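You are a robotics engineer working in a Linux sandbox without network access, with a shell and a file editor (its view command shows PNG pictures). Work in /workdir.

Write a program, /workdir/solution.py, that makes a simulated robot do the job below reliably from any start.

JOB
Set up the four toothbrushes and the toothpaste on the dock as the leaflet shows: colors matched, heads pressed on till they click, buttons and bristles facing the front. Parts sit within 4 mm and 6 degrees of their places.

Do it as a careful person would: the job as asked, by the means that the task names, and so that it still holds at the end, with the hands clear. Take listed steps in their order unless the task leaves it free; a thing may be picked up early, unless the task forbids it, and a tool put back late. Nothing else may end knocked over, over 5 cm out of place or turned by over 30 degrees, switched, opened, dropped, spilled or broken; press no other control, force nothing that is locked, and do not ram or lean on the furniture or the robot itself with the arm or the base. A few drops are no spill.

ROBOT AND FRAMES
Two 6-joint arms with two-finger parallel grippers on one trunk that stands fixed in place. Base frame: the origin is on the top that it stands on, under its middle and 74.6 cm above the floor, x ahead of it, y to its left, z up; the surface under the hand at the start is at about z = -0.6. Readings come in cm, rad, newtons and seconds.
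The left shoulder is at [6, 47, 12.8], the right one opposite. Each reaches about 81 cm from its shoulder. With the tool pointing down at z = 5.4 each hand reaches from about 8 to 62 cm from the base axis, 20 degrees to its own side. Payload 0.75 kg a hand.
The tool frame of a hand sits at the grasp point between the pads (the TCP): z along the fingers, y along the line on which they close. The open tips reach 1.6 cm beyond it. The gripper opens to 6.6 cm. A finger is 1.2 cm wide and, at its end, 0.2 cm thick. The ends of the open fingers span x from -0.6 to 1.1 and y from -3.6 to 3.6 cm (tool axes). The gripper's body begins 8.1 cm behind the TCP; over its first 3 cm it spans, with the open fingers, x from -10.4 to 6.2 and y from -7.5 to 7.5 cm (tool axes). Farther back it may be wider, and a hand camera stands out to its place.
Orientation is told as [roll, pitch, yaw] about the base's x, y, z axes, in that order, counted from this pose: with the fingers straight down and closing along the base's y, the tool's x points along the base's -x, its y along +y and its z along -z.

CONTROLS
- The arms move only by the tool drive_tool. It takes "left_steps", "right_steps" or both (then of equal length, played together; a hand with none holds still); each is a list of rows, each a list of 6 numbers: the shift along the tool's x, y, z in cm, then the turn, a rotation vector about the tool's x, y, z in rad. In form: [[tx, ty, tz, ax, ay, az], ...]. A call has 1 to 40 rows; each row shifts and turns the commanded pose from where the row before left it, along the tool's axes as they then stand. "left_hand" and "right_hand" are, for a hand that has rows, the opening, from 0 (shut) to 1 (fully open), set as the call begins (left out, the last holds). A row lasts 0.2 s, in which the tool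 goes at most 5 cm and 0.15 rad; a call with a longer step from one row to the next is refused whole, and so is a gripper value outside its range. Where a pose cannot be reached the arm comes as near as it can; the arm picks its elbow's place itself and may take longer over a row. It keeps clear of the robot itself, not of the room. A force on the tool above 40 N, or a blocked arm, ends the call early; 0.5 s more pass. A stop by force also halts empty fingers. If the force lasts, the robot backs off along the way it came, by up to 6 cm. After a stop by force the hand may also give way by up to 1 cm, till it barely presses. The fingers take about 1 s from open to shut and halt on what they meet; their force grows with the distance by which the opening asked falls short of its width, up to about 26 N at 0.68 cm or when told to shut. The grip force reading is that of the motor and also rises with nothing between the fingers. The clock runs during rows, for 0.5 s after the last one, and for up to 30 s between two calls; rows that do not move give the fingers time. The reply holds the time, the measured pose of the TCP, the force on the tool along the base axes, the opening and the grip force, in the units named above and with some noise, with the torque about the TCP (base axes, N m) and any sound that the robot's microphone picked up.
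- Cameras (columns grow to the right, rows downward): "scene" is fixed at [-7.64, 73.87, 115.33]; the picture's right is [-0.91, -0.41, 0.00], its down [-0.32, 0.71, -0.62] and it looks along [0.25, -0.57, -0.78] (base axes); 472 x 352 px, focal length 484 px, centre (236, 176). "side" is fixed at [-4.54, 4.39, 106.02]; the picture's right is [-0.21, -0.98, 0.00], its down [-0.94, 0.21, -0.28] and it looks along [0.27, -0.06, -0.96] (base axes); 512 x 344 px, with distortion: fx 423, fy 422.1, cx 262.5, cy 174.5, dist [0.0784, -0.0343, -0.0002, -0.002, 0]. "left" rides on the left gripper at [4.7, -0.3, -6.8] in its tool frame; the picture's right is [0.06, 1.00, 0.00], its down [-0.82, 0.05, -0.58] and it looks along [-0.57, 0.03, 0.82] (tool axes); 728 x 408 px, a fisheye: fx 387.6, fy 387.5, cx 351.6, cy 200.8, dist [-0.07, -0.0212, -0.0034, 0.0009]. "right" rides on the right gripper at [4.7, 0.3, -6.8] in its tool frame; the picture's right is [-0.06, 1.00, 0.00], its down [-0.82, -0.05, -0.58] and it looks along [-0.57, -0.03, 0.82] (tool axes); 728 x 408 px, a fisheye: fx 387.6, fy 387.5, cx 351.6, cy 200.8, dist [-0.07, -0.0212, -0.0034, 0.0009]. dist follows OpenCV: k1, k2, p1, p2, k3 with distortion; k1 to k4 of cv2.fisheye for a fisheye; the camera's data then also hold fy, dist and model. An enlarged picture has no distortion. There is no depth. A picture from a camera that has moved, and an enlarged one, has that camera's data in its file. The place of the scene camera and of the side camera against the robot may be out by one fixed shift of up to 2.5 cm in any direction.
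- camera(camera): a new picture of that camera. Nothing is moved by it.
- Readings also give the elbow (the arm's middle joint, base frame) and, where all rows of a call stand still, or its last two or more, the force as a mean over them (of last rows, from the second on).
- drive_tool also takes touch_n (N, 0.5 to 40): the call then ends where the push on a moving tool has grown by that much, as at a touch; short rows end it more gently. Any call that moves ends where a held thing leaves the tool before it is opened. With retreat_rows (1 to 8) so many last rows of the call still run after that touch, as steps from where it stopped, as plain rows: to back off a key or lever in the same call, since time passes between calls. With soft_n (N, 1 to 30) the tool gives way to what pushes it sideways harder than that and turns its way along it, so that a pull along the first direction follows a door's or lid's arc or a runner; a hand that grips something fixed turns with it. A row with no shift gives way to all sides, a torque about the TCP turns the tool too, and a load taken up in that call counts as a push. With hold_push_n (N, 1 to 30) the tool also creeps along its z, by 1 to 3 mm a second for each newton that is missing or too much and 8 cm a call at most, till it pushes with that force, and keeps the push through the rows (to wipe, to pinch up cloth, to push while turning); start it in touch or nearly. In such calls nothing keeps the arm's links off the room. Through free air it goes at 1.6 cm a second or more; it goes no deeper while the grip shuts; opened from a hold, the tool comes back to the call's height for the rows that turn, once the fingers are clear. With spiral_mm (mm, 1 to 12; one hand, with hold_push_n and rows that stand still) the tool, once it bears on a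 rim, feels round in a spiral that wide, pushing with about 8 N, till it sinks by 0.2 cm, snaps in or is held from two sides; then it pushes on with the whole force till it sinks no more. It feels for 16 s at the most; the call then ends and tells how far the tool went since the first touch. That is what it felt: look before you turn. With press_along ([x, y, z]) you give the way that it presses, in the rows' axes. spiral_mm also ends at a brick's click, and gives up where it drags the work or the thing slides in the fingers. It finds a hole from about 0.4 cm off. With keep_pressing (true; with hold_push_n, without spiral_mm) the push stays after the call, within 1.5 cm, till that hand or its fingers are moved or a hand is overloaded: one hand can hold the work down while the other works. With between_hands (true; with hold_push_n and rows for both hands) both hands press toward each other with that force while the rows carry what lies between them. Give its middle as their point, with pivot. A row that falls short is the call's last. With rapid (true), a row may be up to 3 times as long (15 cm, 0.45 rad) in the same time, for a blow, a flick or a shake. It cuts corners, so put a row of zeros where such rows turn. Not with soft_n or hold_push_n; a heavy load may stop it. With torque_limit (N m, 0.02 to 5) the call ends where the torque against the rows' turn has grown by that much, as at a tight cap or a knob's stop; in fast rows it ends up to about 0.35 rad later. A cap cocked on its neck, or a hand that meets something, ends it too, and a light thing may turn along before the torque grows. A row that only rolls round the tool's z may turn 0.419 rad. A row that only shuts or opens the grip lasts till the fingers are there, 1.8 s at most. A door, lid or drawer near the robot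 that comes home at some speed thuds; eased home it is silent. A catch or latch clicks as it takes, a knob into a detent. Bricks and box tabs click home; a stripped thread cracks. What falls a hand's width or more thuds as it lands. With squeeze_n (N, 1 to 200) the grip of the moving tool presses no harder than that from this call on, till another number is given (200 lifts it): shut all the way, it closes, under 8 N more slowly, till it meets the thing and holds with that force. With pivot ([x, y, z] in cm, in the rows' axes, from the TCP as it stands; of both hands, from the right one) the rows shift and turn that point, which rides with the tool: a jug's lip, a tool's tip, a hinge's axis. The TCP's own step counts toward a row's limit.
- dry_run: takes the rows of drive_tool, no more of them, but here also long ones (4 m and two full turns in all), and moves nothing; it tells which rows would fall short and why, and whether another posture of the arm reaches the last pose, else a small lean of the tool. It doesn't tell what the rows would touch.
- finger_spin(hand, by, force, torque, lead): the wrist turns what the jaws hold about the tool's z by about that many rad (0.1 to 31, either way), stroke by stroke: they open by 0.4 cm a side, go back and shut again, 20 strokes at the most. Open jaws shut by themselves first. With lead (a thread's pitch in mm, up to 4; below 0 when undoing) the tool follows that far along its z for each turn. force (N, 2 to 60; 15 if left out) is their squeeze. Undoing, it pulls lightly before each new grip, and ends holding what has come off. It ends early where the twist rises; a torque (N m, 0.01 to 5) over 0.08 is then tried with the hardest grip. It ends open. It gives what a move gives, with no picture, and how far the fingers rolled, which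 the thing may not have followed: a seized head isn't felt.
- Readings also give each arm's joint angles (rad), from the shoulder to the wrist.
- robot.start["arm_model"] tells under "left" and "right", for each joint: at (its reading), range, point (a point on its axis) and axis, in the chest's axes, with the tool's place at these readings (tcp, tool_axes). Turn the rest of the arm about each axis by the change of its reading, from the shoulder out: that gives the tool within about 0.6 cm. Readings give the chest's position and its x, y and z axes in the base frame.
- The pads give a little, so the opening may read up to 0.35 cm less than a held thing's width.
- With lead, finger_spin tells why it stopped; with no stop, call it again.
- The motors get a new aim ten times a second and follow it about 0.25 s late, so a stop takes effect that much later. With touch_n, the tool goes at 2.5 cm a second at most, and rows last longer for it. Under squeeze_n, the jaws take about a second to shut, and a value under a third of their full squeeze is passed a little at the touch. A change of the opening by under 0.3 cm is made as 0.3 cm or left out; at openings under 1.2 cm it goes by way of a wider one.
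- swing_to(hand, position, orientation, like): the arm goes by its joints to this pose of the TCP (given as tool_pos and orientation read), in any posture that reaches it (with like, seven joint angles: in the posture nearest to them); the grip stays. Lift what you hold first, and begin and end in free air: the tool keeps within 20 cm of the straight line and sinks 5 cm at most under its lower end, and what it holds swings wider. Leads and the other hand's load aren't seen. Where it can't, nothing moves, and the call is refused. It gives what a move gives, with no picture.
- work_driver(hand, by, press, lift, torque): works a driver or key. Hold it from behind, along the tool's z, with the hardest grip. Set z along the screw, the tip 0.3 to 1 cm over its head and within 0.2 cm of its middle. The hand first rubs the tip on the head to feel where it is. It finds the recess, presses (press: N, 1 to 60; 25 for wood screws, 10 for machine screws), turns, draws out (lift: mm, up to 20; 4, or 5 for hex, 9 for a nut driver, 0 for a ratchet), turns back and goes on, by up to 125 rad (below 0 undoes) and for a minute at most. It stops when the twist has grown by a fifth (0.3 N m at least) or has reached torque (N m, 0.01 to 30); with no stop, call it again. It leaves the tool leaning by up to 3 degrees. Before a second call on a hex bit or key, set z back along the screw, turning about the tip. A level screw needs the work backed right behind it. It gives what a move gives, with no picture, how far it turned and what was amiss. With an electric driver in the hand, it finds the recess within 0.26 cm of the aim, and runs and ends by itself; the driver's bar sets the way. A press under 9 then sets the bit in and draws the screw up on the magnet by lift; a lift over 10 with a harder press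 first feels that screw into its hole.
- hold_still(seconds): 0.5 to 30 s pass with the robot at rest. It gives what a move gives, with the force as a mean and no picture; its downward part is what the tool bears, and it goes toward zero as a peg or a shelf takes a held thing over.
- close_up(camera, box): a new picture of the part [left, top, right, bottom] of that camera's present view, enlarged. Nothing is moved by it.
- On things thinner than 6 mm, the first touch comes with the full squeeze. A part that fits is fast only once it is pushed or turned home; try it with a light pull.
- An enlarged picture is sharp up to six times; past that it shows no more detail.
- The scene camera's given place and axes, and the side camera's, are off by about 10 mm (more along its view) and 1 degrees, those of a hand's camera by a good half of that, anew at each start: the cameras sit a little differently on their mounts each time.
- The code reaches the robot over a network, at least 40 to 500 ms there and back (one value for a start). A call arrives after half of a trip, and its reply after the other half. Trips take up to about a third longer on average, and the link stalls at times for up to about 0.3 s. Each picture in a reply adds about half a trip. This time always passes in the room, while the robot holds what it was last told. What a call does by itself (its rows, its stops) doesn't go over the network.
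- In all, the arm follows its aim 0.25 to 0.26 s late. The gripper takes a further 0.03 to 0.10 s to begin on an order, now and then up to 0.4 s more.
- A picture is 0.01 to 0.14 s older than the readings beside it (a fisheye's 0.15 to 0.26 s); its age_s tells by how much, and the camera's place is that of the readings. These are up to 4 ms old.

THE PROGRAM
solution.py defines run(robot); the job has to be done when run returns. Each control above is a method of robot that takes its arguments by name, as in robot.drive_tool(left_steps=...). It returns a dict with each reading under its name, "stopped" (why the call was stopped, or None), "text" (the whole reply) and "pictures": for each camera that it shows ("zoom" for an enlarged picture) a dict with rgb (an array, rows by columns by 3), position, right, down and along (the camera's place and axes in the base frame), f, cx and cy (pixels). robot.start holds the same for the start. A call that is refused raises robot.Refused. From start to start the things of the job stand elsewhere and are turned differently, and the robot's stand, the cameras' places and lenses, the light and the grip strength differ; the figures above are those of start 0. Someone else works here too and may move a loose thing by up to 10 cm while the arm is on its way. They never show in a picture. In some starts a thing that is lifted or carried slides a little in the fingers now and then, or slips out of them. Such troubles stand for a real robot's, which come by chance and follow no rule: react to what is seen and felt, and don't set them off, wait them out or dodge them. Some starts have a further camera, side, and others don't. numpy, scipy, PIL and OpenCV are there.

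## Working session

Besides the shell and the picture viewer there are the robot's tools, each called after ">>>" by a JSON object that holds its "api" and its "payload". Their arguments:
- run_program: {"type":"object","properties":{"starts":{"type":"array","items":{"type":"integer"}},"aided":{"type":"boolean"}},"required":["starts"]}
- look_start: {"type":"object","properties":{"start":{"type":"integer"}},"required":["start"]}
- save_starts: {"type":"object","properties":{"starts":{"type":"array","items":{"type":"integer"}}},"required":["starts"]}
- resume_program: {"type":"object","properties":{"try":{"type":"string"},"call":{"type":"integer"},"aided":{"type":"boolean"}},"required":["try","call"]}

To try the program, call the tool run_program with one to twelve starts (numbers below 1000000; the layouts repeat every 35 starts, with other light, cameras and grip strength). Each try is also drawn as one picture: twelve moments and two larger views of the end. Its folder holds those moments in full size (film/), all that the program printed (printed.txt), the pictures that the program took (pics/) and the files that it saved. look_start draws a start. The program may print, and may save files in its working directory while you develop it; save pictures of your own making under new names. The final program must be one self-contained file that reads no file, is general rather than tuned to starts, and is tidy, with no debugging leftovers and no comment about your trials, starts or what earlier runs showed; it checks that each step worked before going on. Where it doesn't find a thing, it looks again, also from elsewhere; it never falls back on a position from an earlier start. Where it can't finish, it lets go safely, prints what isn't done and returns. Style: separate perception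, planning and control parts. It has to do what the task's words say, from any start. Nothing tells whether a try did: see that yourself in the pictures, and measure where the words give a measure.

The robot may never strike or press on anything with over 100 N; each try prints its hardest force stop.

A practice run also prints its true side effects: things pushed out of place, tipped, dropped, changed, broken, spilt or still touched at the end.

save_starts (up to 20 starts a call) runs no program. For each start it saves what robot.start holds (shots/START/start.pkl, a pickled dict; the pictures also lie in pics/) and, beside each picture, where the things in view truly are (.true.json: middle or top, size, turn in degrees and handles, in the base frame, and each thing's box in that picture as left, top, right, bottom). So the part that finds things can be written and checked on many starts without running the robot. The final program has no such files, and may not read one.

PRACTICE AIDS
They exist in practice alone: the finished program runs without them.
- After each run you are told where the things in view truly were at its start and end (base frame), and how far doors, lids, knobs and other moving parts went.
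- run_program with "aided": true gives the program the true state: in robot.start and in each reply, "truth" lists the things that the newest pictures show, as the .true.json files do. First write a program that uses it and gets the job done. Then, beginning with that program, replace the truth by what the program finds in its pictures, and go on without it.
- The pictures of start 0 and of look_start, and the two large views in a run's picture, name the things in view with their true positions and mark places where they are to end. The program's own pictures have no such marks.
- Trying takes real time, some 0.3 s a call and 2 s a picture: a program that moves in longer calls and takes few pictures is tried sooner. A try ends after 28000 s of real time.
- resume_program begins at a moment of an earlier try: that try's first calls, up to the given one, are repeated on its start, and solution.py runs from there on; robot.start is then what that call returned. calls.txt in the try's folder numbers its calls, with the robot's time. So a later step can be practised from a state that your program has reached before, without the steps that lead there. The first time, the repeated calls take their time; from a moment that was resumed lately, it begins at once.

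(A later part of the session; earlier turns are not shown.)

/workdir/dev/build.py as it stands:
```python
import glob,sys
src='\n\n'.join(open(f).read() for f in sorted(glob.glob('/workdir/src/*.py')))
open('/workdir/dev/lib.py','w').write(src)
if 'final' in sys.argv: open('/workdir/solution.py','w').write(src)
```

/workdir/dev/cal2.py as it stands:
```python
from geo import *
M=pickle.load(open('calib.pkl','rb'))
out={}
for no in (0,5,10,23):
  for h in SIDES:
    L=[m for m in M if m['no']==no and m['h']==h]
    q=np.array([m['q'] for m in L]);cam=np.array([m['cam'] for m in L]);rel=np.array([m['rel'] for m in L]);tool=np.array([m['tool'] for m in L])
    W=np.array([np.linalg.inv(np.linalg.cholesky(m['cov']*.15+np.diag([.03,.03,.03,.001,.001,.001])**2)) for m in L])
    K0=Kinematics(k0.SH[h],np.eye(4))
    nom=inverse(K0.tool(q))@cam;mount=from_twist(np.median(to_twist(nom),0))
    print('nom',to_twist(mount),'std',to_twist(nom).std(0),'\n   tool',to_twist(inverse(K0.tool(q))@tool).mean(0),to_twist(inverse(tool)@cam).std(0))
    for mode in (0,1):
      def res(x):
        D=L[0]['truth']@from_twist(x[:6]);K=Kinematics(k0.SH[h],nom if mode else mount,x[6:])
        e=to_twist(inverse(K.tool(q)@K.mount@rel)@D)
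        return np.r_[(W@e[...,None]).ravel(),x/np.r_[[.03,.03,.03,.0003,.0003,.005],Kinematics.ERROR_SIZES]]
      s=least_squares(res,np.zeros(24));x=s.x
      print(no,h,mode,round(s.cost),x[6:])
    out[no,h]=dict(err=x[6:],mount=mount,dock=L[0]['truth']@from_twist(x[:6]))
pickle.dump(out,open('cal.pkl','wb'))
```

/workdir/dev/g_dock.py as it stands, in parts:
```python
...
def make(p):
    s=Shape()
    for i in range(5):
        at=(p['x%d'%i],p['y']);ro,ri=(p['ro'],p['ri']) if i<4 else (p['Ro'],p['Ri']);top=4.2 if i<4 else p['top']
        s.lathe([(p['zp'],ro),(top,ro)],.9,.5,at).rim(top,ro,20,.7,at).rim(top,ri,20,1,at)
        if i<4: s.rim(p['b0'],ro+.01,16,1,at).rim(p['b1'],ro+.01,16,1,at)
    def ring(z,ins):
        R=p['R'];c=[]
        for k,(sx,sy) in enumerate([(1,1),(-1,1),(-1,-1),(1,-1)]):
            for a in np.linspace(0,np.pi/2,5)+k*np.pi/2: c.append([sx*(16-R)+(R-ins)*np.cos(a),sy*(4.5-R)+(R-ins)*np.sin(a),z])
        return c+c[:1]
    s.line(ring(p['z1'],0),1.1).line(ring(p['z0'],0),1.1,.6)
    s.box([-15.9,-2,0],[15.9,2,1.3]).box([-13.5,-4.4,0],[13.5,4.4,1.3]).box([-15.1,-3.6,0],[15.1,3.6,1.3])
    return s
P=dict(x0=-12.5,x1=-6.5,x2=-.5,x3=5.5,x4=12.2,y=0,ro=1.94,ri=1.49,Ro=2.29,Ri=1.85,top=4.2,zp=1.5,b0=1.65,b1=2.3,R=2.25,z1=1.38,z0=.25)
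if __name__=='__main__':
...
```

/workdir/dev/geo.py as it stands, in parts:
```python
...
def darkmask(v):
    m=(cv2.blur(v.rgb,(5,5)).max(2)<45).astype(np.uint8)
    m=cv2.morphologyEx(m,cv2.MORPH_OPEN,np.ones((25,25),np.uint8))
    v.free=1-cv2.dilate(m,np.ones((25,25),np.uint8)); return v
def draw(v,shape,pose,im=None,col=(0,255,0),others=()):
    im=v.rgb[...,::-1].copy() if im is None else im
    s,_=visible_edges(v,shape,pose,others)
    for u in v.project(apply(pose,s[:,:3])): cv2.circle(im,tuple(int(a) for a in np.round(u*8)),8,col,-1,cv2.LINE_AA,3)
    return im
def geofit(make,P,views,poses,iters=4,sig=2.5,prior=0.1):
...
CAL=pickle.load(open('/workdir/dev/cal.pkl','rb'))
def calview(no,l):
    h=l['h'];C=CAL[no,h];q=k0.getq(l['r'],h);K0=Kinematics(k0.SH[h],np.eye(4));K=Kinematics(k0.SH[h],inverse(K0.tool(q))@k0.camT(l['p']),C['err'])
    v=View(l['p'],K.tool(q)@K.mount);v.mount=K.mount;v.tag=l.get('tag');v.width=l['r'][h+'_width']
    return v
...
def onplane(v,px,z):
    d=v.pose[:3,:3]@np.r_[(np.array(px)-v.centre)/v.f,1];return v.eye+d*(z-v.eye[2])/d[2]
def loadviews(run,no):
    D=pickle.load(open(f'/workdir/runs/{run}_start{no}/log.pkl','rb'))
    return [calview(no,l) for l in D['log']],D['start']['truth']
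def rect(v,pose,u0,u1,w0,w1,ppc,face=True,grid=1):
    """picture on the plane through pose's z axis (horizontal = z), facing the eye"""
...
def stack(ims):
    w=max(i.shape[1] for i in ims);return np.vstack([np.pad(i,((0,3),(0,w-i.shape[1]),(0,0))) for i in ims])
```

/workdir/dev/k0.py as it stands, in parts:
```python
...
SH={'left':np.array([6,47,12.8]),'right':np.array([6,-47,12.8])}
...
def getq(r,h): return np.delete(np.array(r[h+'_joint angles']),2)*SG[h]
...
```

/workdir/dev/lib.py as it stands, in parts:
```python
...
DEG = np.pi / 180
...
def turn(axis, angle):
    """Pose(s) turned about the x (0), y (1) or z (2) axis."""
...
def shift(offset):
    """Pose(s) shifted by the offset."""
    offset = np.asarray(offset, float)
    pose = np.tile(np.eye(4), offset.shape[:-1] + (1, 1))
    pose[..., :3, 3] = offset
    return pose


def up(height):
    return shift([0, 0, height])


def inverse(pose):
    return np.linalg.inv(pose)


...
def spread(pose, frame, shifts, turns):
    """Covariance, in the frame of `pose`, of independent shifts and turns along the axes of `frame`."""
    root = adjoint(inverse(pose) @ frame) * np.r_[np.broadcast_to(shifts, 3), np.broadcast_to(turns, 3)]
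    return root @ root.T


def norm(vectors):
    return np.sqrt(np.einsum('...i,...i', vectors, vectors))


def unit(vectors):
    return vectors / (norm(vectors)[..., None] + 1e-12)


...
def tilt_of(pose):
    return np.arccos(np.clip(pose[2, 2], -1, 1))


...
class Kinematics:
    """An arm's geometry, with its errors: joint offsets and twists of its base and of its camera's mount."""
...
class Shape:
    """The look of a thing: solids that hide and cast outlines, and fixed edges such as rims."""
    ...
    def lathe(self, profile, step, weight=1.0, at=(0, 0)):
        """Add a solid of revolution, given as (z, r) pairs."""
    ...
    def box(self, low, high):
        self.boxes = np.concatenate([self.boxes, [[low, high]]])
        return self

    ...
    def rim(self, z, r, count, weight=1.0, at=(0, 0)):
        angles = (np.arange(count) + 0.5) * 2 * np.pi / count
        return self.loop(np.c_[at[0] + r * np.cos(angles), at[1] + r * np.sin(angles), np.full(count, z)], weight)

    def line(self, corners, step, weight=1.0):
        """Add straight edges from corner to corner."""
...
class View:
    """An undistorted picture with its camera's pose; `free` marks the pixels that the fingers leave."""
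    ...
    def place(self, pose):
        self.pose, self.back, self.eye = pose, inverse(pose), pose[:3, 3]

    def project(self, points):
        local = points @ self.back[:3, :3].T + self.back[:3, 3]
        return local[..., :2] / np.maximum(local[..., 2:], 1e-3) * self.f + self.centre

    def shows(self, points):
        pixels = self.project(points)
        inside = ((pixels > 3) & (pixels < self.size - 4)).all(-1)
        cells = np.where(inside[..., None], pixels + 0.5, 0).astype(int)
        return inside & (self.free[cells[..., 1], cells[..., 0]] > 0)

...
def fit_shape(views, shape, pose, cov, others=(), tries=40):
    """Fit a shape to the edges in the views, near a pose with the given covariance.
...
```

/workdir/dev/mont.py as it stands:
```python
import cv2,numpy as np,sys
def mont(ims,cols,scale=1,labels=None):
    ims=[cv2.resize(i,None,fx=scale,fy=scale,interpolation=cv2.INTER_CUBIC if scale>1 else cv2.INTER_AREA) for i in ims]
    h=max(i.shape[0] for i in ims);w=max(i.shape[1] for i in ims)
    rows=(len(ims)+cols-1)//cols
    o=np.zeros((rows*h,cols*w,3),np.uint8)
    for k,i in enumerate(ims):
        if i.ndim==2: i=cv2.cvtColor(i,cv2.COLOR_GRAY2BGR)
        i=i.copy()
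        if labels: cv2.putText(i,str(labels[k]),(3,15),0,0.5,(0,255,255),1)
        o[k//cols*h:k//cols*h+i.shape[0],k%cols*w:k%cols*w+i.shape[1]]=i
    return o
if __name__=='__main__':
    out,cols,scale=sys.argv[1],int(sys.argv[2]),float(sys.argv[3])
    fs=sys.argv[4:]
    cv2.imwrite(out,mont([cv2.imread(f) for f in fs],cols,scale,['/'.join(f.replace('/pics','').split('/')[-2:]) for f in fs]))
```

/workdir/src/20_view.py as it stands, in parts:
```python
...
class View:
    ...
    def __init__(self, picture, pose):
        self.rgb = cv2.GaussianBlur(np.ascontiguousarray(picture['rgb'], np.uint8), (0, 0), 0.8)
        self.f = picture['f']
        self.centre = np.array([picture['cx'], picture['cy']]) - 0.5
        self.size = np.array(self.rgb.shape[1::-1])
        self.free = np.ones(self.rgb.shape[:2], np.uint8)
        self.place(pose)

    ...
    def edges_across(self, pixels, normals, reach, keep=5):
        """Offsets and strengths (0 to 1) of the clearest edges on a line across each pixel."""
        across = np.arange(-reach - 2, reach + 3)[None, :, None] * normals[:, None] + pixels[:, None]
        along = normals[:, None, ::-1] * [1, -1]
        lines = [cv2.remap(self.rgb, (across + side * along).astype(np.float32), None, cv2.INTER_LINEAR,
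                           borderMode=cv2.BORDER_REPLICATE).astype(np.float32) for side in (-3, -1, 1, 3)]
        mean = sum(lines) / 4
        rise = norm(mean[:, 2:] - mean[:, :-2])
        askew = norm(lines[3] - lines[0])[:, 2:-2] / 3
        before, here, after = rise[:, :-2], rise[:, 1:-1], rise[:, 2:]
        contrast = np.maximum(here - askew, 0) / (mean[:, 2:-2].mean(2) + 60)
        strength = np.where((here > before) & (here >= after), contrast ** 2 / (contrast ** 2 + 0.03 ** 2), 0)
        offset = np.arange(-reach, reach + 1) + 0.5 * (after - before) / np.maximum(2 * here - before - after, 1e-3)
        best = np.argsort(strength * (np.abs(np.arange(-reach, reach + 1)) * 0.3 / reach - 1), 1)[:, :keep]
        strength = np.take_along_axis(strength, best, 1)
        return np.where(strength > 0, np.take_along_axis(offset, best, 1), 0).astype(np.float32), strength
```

View /workdir/view/a.png

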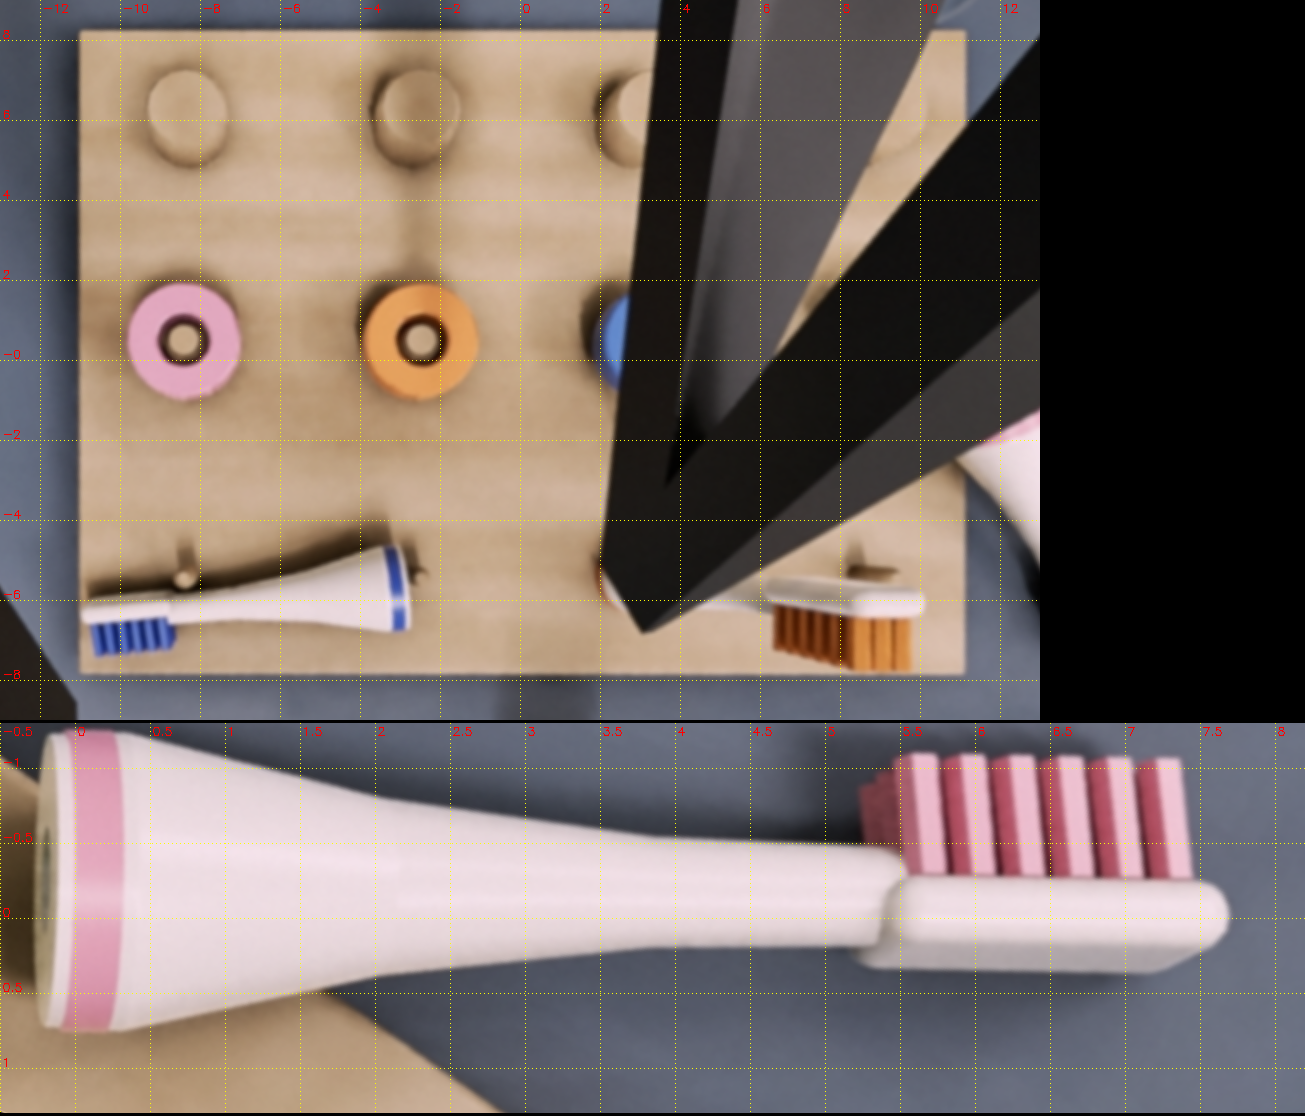

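```bash
cd /workdir/dev && cat > t.py <<'EOF'
import sys,re
import geo,lib
from geo import *
G=float(sys.argv[1])
def edges_across(self, pixels, normals, reach, keep=5):
        across = np.arange(-reach - 2, reach + 3)[None, :, None] * normals[:, None] + pixels[:, None]
        along = normals[:, None, ::-1] * [1, -1]
        lines = [cv2.remap(self.rgb, (across + side * along).astype(np.float32), None, cv2.INTER_LINEAR,
                           borderMode=cv2.BORDER_REPLICATE).astype(np.float32) for side in (-3, -1, 1, 3)]
        mean = sum(lines) / 4
        lin=(mean/255)**G*255
        rise = norm(lin[:, 2:] - lin[:, :-2])
        rise0 = norm(mean[:, 2:] - mean[:, :-2])
        askew = norm(lines[3] - lines[0])[:, 2:-2] / 3
        before, here, after = rise[:, :-2], rise[:, 1:-1], rise[:, 2:]
        contrast = np.maximum(rise0[:,1:-1] - askew, 0) / (mean[:, 2:-2].mean(2) + 60)
        strength = np.where((here > before) & (here >= after), contrast ** 2 / (contrast ** 2 + 0.03 ** 2), 0)
        offset = np.arange(-reach, reach + 1) + 0.5 * (after - before) / np.maximum(2 * here - before - after, 1e-4)
        best = np.argsort(strength * (np.abs(np.arange(-reach, reach + 1)) * 0.3 / reach - 1), 1)[:, :keep]
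        strength = np.take_along_axis(strength, best, 1)
        return np.where(strength > 0, np.take_along_axis(offset, best, 1), 0).astype(np.float32), strength
lib.View.edges_across=edges_across
exec(open('g_parts.py').read())
EOF
python3 t.py 2.2 > /tmp/a & python3 t.py 3.5 > /tmp/b; wait; cat /tmp/a /tmp/b
python3 - <<'EOF'
import sys;sys.path.insert(0,'/workdir/dev')
from geo import *
V,T=loadviews('006',5)
v=V[20];ims=[]
D=pickle.load(open(f'/workdir/runs/006_start5/log.pkl','rb'));im=D['log'][20]['p']['rgb'][...,::-1]
cv2.imwrite('../view/a.png',cv2.resize(im[0:150,520:720],None,fx=6,fy=6,interpolation=cv2.INTER_NEAREST))
print(im[20:110:1,580,::-1].T)
EOF
```

```text
handle 61 [0.717 0.754 0.771]
rms,w [0.372 0.831]
r0=1.444(0.006) r1=1.475(0.005) r2=1.454(0.005) r3=1.396(0.005) r4=1.304(0.005) zt=12.152(0.013) rc=0.556(0.002) zc=12.780(0.013) rs=0.238(0.001) b0=2.866(0.041) b1=3.200(0.040) z0=-0.008(0.051) zb=7.963(0.026) yb=1.533(0.006) a=0.551(0.005) b=0.937(0.008)
  dist%,dz,rot [-0.099  0.051 -0.06  -0.054  0.   ] [0.277 0.079 0.205 0.193 3.443]
disp 19 [0.609 0.667 0.713]
rms,w [0.37  0.823]
r0=1.801(0.010) r1=1.821(0.009) r2=1.794(0.010) r3=1.751(0.010) r4=1.394(0.008) zt=13.780(0.038) b0=3.575(0.052) b1=10.595(0.020) b2=11.484(0.017) z0=0.181(0.069)
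  dist%,dz,rot [-0.348  0.12  -0.046 -0.042 -0.   ] [0.439 0.152 0.476 0.174 0.002]
cover 23 [0.576 0.678 0.749]
rms,w [0.461 0.689]
r0=1.285(0.008) r1=1.264(0.008) r2=0.490(0.004) zt=7.900(0.008) z0=0.012(0.051) ri=1.050(0.100)
  dist%,dz,rot [-0.099  0.101  0.04   0.034  0.   ] [0.863 0.26  0.632 0.681 0.002]
ring 17 [0.808 0.821 0.847]
rms,w [0.348 0.884]
ro=1.284(0.011) ri=0.621(0.006) z1=0.715(0.008) z0=0.061(0.011)
  dist%,dz,rot [ 0.708 -0.134  1.254  0.859 -0.001] [0.705 0.19  3.282 2.195 0.043]
handle 61 [0.713 0.739 0.764]
rms,w [0.386 0.816]
r0=1.434(0.006) r1=1.472(0.005) r2=1.457(0.005) r3=1.399(0.005) r4=1.306(0.005) zt=12.156(0.014) rc=0.556(0.002) zc=12.790(0.013) rs=0.243(0.001) b0=2.890(0.041) b1=3.208(0.040) z0=0.034(0.050) zb=7.960(0.026) yb=1.531(0.006) a=0.555(0.005) b=0.925(0.008)
  dist%,dz,rot [ 0.236 -0.057 -0.077 -0.001  0.   ] [0.299 0.108 0.186 0.159 3.548]
disp 18 [0.627 0.66  0.707]
rms,w [0.373 0.83 ]
r0=1.793(0.010) r1=1.826(0.010) r2=1.803(0.010) r3=1.757(0.010) r4=1.398(0.008) zt=13.796(0.041) b0=3.563(0.053) b1=10.591(0.020) b2=11.465(0.017) z0=0.200(0.069)
  dist%,dz,rot [-0.149  0.045 -0.036  0.039  0.   ] [0.265 0.086 0.253 0.177 0.001]
cover 22 [0.585 0.686 0.73 ]
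rms,w [0.462 0.697]
r0=1.289(0.008) r1=1.263(0.008) r2=0.495(0.004) zt=7.901(0.008) z0=0.022(0.051) ri=1.050(0.100)
  dist%,dz,rot [-0.073  0.103 -0.054  0.032 -0.   ] [0.957 0.29  0.55  0.689 0.001]
ring 17 [0.705 0.739 0.778]
rms,w [0.348 0.878]
ro=1.273(0.011) ri=0.641(0.006) z1=0.702(0.008) z0=0.061(0.011)
  dist%,dz,rot [ 0.616 -0.131  1.403  0.881  0.002] [1.054 0.285 4.953 3.098 0.082]
[[ 80  83  83  82  79  83  85  85  81  82  77  80  82  81  80  79  79  77  76  73  75  72  68  69  71  78 134 163 171 182 190 196 198 205 209 215 220 222 228
  228 233 234 234 237 241 240 242 245 245 245 249 249 249 249 251 250 249 251 253 254 255 253 253 255 255 254 253 254 253 251 250 252 250 249 250 251 247 245
  241 237 234 219 133  77  76  71  69  68  72  73]
 [ 91  92  91  91  91  92  93  93  92  93  89  92  95  92  89  87  86  84  84  82  84  82  74  73  72  66  97 101  94  96  98 100 101 104 107 112 116 117 122
  124 127 129 131 134 136 136 137 142 142 141 144 146 147 147 148 149 147 150 153 153 156 153 152 155 156 154 152 152 153 151 149 150 149 149 150 149 146 145
  140 137 141 148  94  66  78  76  74  76  77  79]
 [109 110 109 110 111 112 111 111 108 109 107 109 109 108 105 103 102  99  98  97  98  97  89  87  84  74  95  87  69  63  61  59  56  56  60  65  65  64  64
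   62  63  63  63  64  65  65  67  71  70  69  69  72  72  72  73  73  71  74  76  75  76  74  73  76  77  78  78  79  79  77  76  77  77  77  78  78  76  78
   76  78  94 119  85  72  91  90  90  90  94  95]]
```

View /workdir/view/a.png

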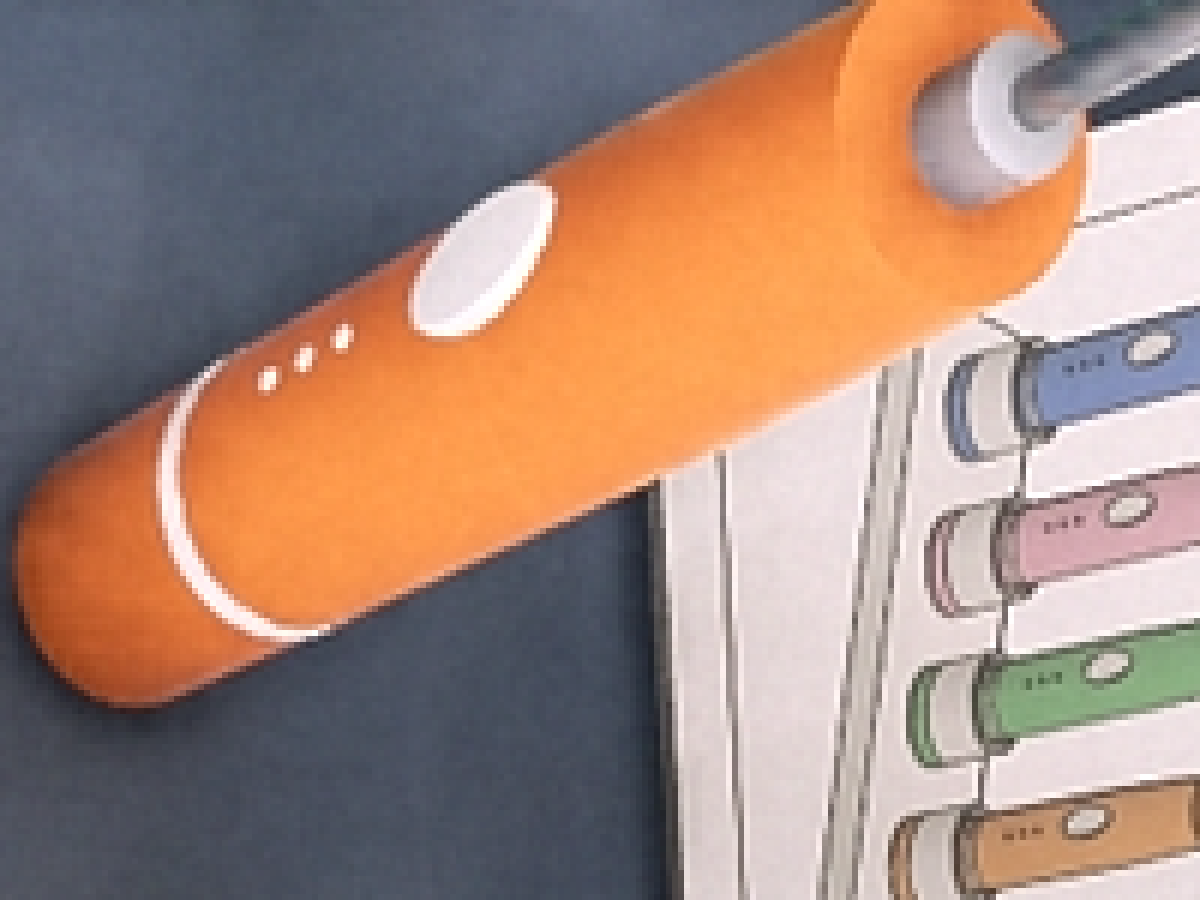

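```bash
cd /workdir && python3 - <<'EOF'
s=open('src/20_view.py').read()
s=s.replace('''        self.rgb = cv2.GaussianBlur(np.ascontiguousarray(picture['rgb'], np.uint8), (0, 0), 0.8)
''','''        light = cv2.GaussianBlur(np.square(picture['rgb'], dtype=np.float32), (0, 0), 0.8)
        self.rgb = np.rint(np.sqrt(light)).astype(np.uint8)
''')
s=s.replace('''        rise = norm(mean[:, 2:] - mean[:, :-2])
''','''        light = mean ** 2.4
        rise = norm(light[:, 2:] - light[:, :-2])
''').replace("np.maximum(here - askew, 0)","np.maximum(norm(mean[:, 3:-1] - mean[:, 1:-3]) - askew, 0)")
open('src/20_view.py','w').write(s)
EOF
python3 dev/build.py && cd dev && python3 g_dock.py | tail -2 && python3 cal2.py | grep -E '^[0-9]+ \w+ 1' | cut -c1-20 | tr '\n' ' ' && python3 g_parts.py
cat > g_head.py <<'EOF'
from geo import *
def head(p):
    s=Shape().lathe([(0,p['r0']),(p['z1'],p['r0']),(p['z2'],p['r2']),(p['z3'],p['r3']),(p['z4'],p['r4'])],.21)
    s.rim(0,p['r0']-.02,20,.5).rim(p['b0'],p['r0']+.01,20).rim(p['b1'],p['r0']+.01,20)
    w,y0,y1,bw,by,bz0,bz1=[p[k] for k in ('w','y0','y1','bw','by','bz0','bz1')]
    r=(y1-y0)/2;ym=(y0+y1)/2
    for sg in (1,-1):
        s.lathe([(5.6,r),(7.4,r)],.2,at=(sg*(w-r),ym))
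        s.line([[sg*bw,y0,bz0],[sg*bw,by,bz0],[sg*bw,by,bz1],[sg*bw,y0,bz1],[sg*bw,y0,bz0]],.23)
    s.line([[-bw,by,bz0],[bw,by,bz0]],.23).line([[-bw,by,bz1],[bw,by,bz1]],.23).line([[-.3,ym,7.6],[.3,ym,7.6]],.15)
    s.box([-bw,by,bz0],[bw,y0,bz1]).box([r-w,y0,5.5],[w-r,y1,7.5])
    return s
P=dict(r0=1,z1=.55,z2=2.25,r2=.59,z3=4.05,r3=.38,z4=5.5,r4=.33,b0=.1,b1=.42,w=.55,y0=-.08,y1=.38,bw=.45,by=-.88,bz0=5.6,bz1=7.4)
if __name__=='__main__':
    V,T=loadviews('007',5)
    vs=[];ps=[]
    for i,z,p0,p1 in ((11,.9,(608,585),(395,112)),(8,1.3,(225,310),(830,345)),(9,1.3,(463,272),(627,283))):
        v=V[i];a=onplane(v,p0,z+.3);b=onplane(v,p1,z-.3);d=b-a;fs=[]
        for r in range(0,360,30):
            p=shift(a)@turn(2,np.arctan2(d[1],d[0]))@turn(1,95*DEG)@turn(2,r*DEG)
            fs.append(fit_shape([v],head(P),p,spread(p,p@up(3),.25,[.07,.07,.25])))
        print(np.round([f.score for f in fs],2));f=max(fs,key=lambda f:f.score);vs.append(v);ps.append(f.pose);print((f.pose@up(3.8))[:3,3],tilt_of(f.pose)/DEG,f.pose[2,:2])
    P=geofit(head,P,vs,ps,6,4,.03)
    ims=[draw(v,head(P),p) for v,p in zip(vs[:2],ps)]
    p=ps[1];f=fit_shape([V[17]],head(P),p,spread(p,p@up(3),.15,[.02,.02,.1]));ims.append(draw(V[17],head(P),f.pose))
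    cv2.imwrite('../view/a.png',mont(ims,3,.72))
EOF
python3 g_head.py
```

```text
rms,w [0.438 0.849]
x0=-12.502(0.003) x1=-6.488(0.003) x2=-0.473(0.003) x3=5.543(0.003) x4=12.263(0.003) y=0.003(0.001) ro=1.942(0.001) ri=1.500(0.001) Ro=2.287(0.001) Ri=1.863(0.002) top=4.210(0.003) zp=1.500(0.100) b0=1.617(0.004) b1=2.340(0.003) R=2.216(0.006) z1=1.376(0.003) z0=0.304(0.005)
0 left 1 121 [ 0.005 0 right 1 87 [ 0.007 5 left 1 158 [ 0.008 5 right 1 32126 [ 0. 10 left 1 246 [-0.00 10 right 1 219 [ 0.0 23 left 1 113 [ 0.00 23 right 1 150 [-0.0 handle 61 [0.705 0.742 0.764]
rms,w [0.376 0.828]
r0=1.447(0.006) r1=1.476(0.005) r2=1.452(0.005) r3=1.394(0.005) r4=1.302(0.005) zt=12.148(0.014) rc=0.555(0.002) zc=12.775(0.013) rs=0.236(0.001) b0=2.860(0.041) b1=3.201(0.040) z0=-0.014(0.051) zb=7.963(0.026) yb=1.534(0.006) a=0.548(0.005) b=0.938(0.008)
  dist%,dz,rot [-0.494  0.177 -0.086 -0.003  0.   ] [0.306 0.077 0.233 0.24  3.413]
disp 17 [0.651 0.664 0.703]
rms,w [0.352 0.839]
r0=1.809(0.010) r1=1.823(0.010) r2=1.792(0.010) r3=1.747(0.010) r4=1.391(0.008) zt=13.781(0.038) b0=3.570(0.053) b1=10.593(0.020) b2=11.492(0.017) z0=0.160(0.070)
  dist%,dz,rot [-0.717  0.237 -0.064  0.017 -0.   ] [0.479 0.165 0.168 0.206 0.   ]
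cover 17 [0.55  0.645 0.72 ]
rms,w [0.465 0.657]
r0=1.281(0.010) r1=1.266(0.009) r2=0.487(0.005) zt=7.899(0.014) z0=0.006(0.055) ri=1.050(0.100)
  dist%,dz,rot [-0.346  0.11   0.033  0.097 -0.   ] [0.993 0.323 0.387 0.58  0.002]
ring 14 [0.813 0.837 0.86 ]
rms,w [0.33 0.89]
ro=1.286(0.011) ri=0.623(0.006) z1=0.732(0.007) z0=0.048(0.011)
  dist%,dz,rot [ 0.632 -0.132  1.277  1.155 -0.004] [1.674 0.245 3.352 1.962 0.048]
[0.66 0.66 0.67 0.69 0.65 0.66 0.69 0.67 0.65 0.64 0.63 0.64]
[ 21.56  -41.945   0.597] 98.97292540540417 [0.972 0.173]
[0.74 0.76 0.78 0.8  0.72 0.76 0.77 0.74 0.76 0.71 0.7  0.7 ]
[ 23.524 -22.548   1.03 ] 93.1803771769281 [-0.329  0.943]
[0.68 0.75 0.72 0.71 0.67 0.82 0.83 0.79 0.78 0.77 0.66 0.69]
[ 23.568 -22.503   1.269] 92.44404634964533 [0.998 0.042]
rms,w [0.363 0.809]
r0=1.000(0.005) z1=0.530(0.020) z2=2.250(0.027) r2=0.595(0.006) z3=4.072(0.028) r3=0.370(0.005) z4=5.500(0.030) r4=0.333(0.005) b0=0.101(0.005) b1=0.417(0.005) w=0.585(0.009) y0=-0.007(0.007) y1=0.388(0.006) bw=0.508(0.008) by=-0.830(0.009) bz0=5.601(0.017) bz1=7.357(0.022)
```

View /workdir/view/a.png

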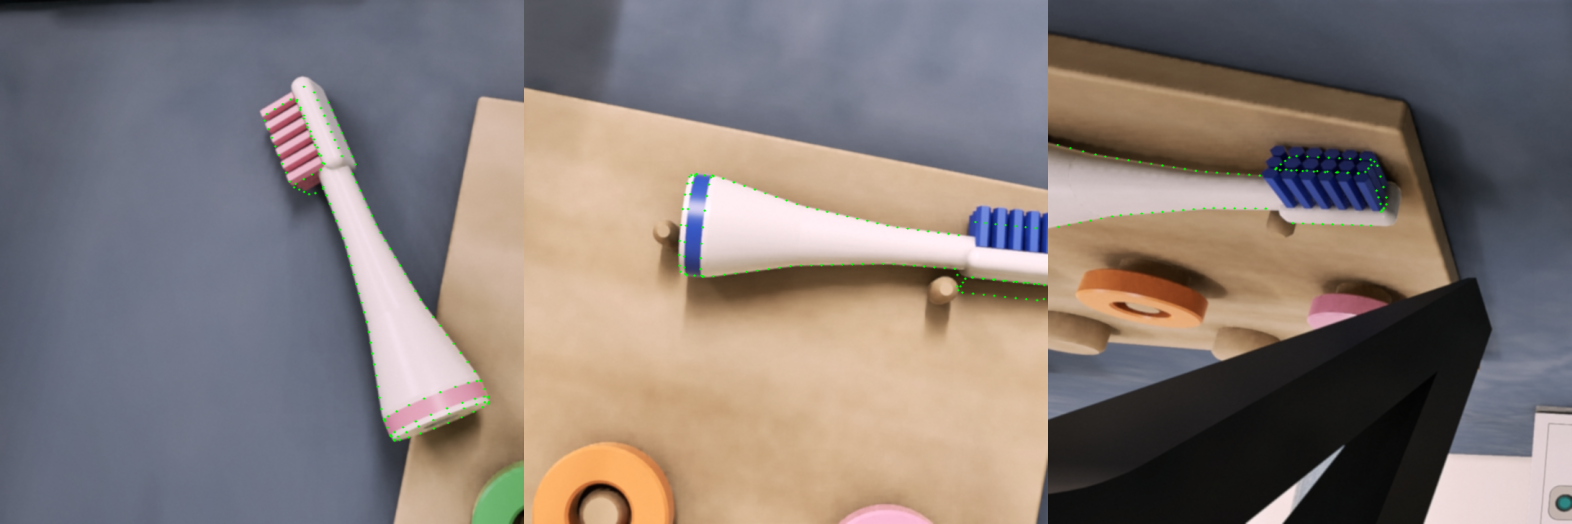

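```bash
cd /workdir/dev && python3 - <<'EOF'
s=open('g_dock.py').read()
s=s.replace("at=(p['x%d'%i],p['y'])","at=([-12.5,-6.5,-.5,5.5,p['x4']][i],0)").replace("sx*(16-R)","sx*(p['L']-R)").replace("sy*(4.5-R)","sy*(p['W']-R)").replace("x0=-12.5,x1=-6.5,x2=-.5,x3=5.5,x4=12.2,y=0,","x4=12.2,L=16,W=4.5,")
open('g_dock.py','w').write(s)
s=open('cal2.py').read().replace("least_squares(res,np.zeros(24))","least_squares(res,np.zeros(24),loss='soft_l1',f_scale=3)").replace("for mode in (0,1)","for mode in (1,)").replace("m['h']==h]","m['h']==h and m['score']>.55]")
open('cal2.py','w').write(s)
EOF
python3 g_dock.py | tail -2 && python3 cal2.py | grep -E '^[0-9]+ \w+ 1' | cut -c1-16 | tr '\n' ' '
cat > t.py <<'EOF'
from geo import *
out=[]
for no in (10,5):
    V,T=loadviews('006',no)
    if no==5: V+=loadviews('007',no)[0]
    sift=cv2.SIFT_create(1500);F=[]
    for v in V:
        darkmask(v);k,d=sift.detectAndCompute(cv2.cvtColor(v.rgb,cv2.COLOR_RGB2GRAY),v.free);F.append((np.array([a.pt for a in k]),d))
    P=[];bf=cv2.BFMatcher()
    for i in range(len(V)-3):
      for j in (i+1,i+2,i+3):
        if F[i][1] is None or F[j][1] is None or len(F[j][1])<3 or norm(V[i].eye-V[j].eye)<6: continue
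        for m,n in bf.knnMatch(F[i][1],F[j][1],2):
            if m.distance<.7*n.distance:
                a=unit(onplane(V[i],F[i][0][m.queryIdx],-5)-V[i].eye);b=unit(onplane(V[j],F[j][0][m.trainIdx],-5)-V[j].eye)
                t=np.linalg.lstsq(np.c_[a,-b],V[j].eye-V[i].eye,rcond=None)[0];p=V[i].eye+a*t[0];q=V[j].eye+b*t[1]
                if norm(p-q)<.15 and t.min()>5 and p[0]>43 and p[2]>1: P.append(p)
    P=np.array(P);rng=np.random.default_rng(0);best=[]
    for k in range(500):
        a,b,c=P[rng.choice(len(P),3)];n=unit(np.cross(b-a,c-a));ok=np.nonzero((abs((P-a)@n)<.2)&(norm(n)>.5))[0]
        if len(ok)>len(best): best=ok
    Q=P[best];c=Q.mean(0);n=np.linalg.svd(Q-c,full_matrices=False)[2][2];n*=np.sign(n[2]);print(len(P),len(Q),c,n,np.arccos(n[2])/DEG)
    x=unit(np.cross([0,0,1],n));y=np.cross(n,x);z0=T[0]['foot_top_z'][0];pose=shift(c-y*(c[2]-z0)/y[2]);pose[:3,:3]=np.c_[x,y,n];print(pose)
    U,W=np.meshgrid(np.arange(-32,32,.05),np.arange(36,-4,-.05));X=np.stack([U,W,0*U],-1)@pose[:3,:3].T+pose[:3,3]
    acc=0;ws=1e-9
    for v in V:
        px=v.project(X);w=v.shows(X)*(np.maximum(unit(v.eye-X)@n,0)/norm(v.eye-X)*30)**6
        acc=acc+cv2.remap(v.rgb,px.astype(np.float32),None,1)*w[...,None];ws=ws+w
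    im=(acc/ws[...,None]).astype(np.uint8)[...,::-1].copy()
    for u in range(-30,32,5): im[::4,int((u+32)*20)]=(0,0,255);cv2.putText(im,str(u),(int((u+32)*20),12),0,.5,(0,0,255))
    for u in range(0,36,5): im[int((36-u)*20),::4]=(0,0,255);cv2.putText(im,str(u),(0,int((36-u)*20)),0,.5,(0,0,255))
    out.append(im);pickle.dump(pose,open(f'leaf{no}.pkl','wb'))
cv2.imwrite('../view/a.png',cv2.resize(stack(out),None,fx=.8,fy=.8,interpolation=cv2.INTER_AREA))
EOF
python3 t.py
```

```text
rms,w [0.433 0.852]
x4=12.215(0.002) L=15.988(0.003) W=4.481(0.001) ro=1.937(0.001) ri=1.496(0.001) Ro=2.284(0.001) Ri=1.861(0.002) top=4.212(0.003) zp=1.500(0.100) b0=1.620(0.004) b1=2.342(0.003) R=2.225(0.006) z1=1.376(0.003) z0=0.287(0.005)
0 left 1 108 [ 0 0 right 1 71 [ 0 5 left 1 127 [ 0 5 right 1 1434 [ 10 left 1 198 [- 10 right 1 171 [ 23 left 1 95 [ 0 23 right 1 118 [ 3751 1836 [58.735  7.489  4.552] [-0.841  0.162  0.516] 58.93276175722445
[[-0.189  0.507 -0.841 55.568]
 [-0.982 -0.097  0.162  8.098]
 [ 0.     0.857  0.516 -0.8  ]
 [ 0.     0.     0.     1.   ]]
977 333 [54.237  2.066  4.837] [-0.905  0.136  0.404] 66.15666213918749
[[-0.149  0.4   -0.905 51.991]
 [-0.989 -0.06   0.136  2.404]
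 [ 0.     0.915  0.404 -0.3  ]
 [ 0.     0.     0.     1.   ]]
```

View /workdir/view/a.png

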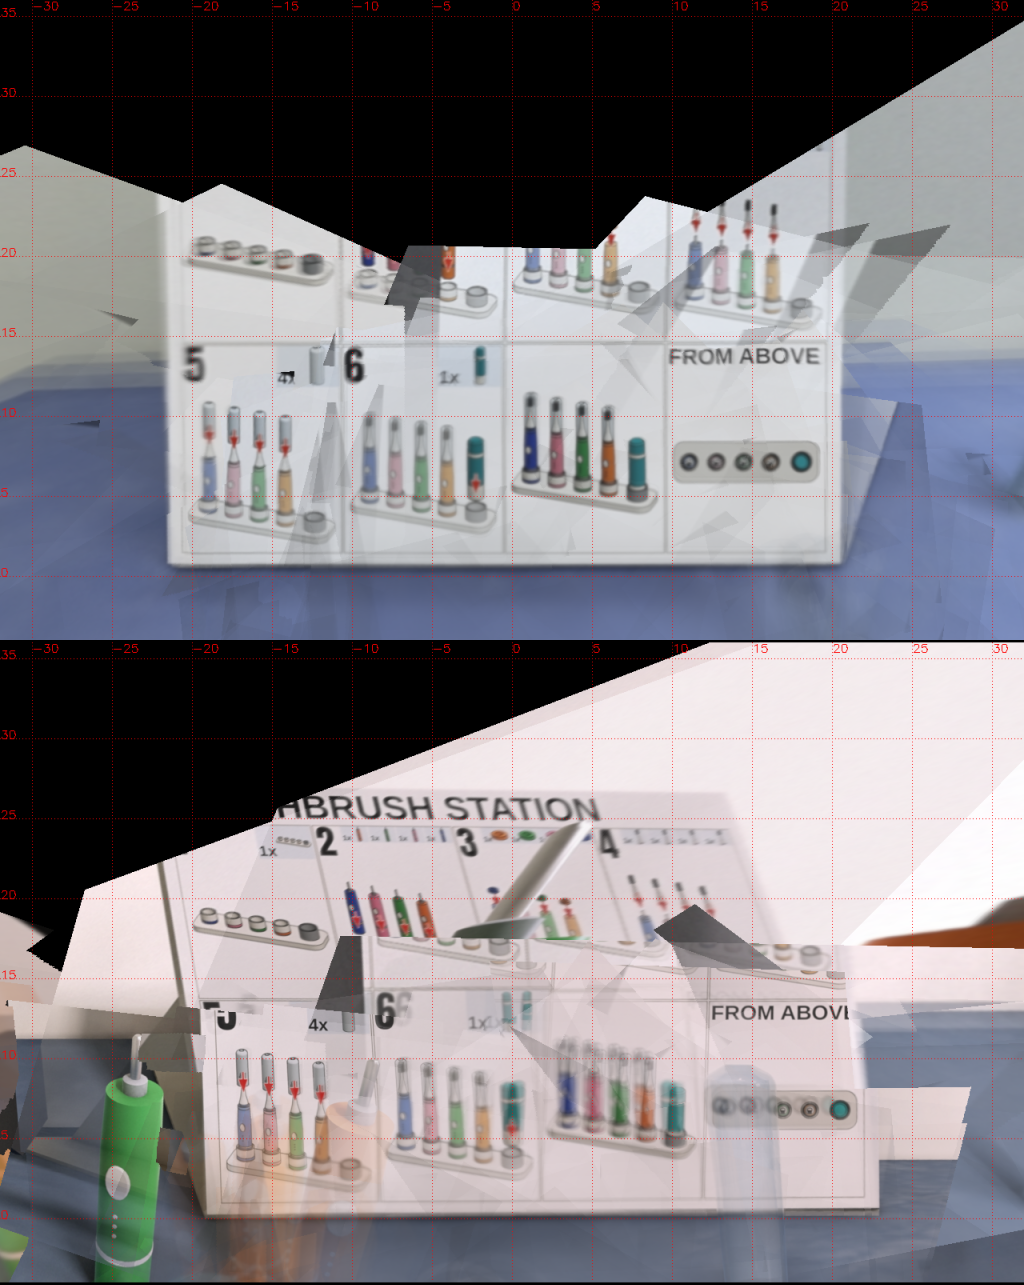

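```bash
cd /workdir/dev && cat > g_hand.py <<'EOF'
from geo import *
D=pickle.load(open('/workdir/runs/007_start0/log.pkl','rb'))
VS=[]
for l in D['log'][:12]:
    v=calview(0,l);o='left' if l['h']=='right' else 'right'
    tool=Kinematics(k0.SH[o],np.eye(4),CAL[0,o]['err']).tool(k0.getq(l['r'],o));v.place(inverse(tool)@v.pose);VS.append(v)
    v.rgb=(255*(v.rgb/255)**.55).astype(np.uint8)
if __name__=='__main__':
    for v in VS: print(v.tag,v.eye)
    ims=[rect(VS[i],np.eye(4),-24,4,-14,14,26,True,2) for i in (0,2)]+[rect(VS[i],np.eye(4),-9,3,-6,6,60,True,1) for i in (1,3)]
    cv2.imwrite('../view/a.png',mont(ims,2,1))
EOF
python3 g_hand.py
```

```text
grip0 [ -1.04  -39.72  -10.807]
fing0 [ -1.04  -39.72  -10.807]
grip-90 [-39.5     0.949 -11.335]
fing-90 [-39.5     0.949 -11.335]
grip-180 [  0.759  39.505 -11.335]
fing-180 [  0.759  39.505 -11.335]
grip-45 [-28.881 -26.921 -11.244]
fing-45 [-28.881 -26.921 -11.244]
grip90 [ 39.485  -1.169 -11.335]
fing90 [ 39.485  -1.169 -11.335]
grip45 [ 27.359 -28.479 -11.289]
fing45 [ 27.359 -28.479 -11.289]
```

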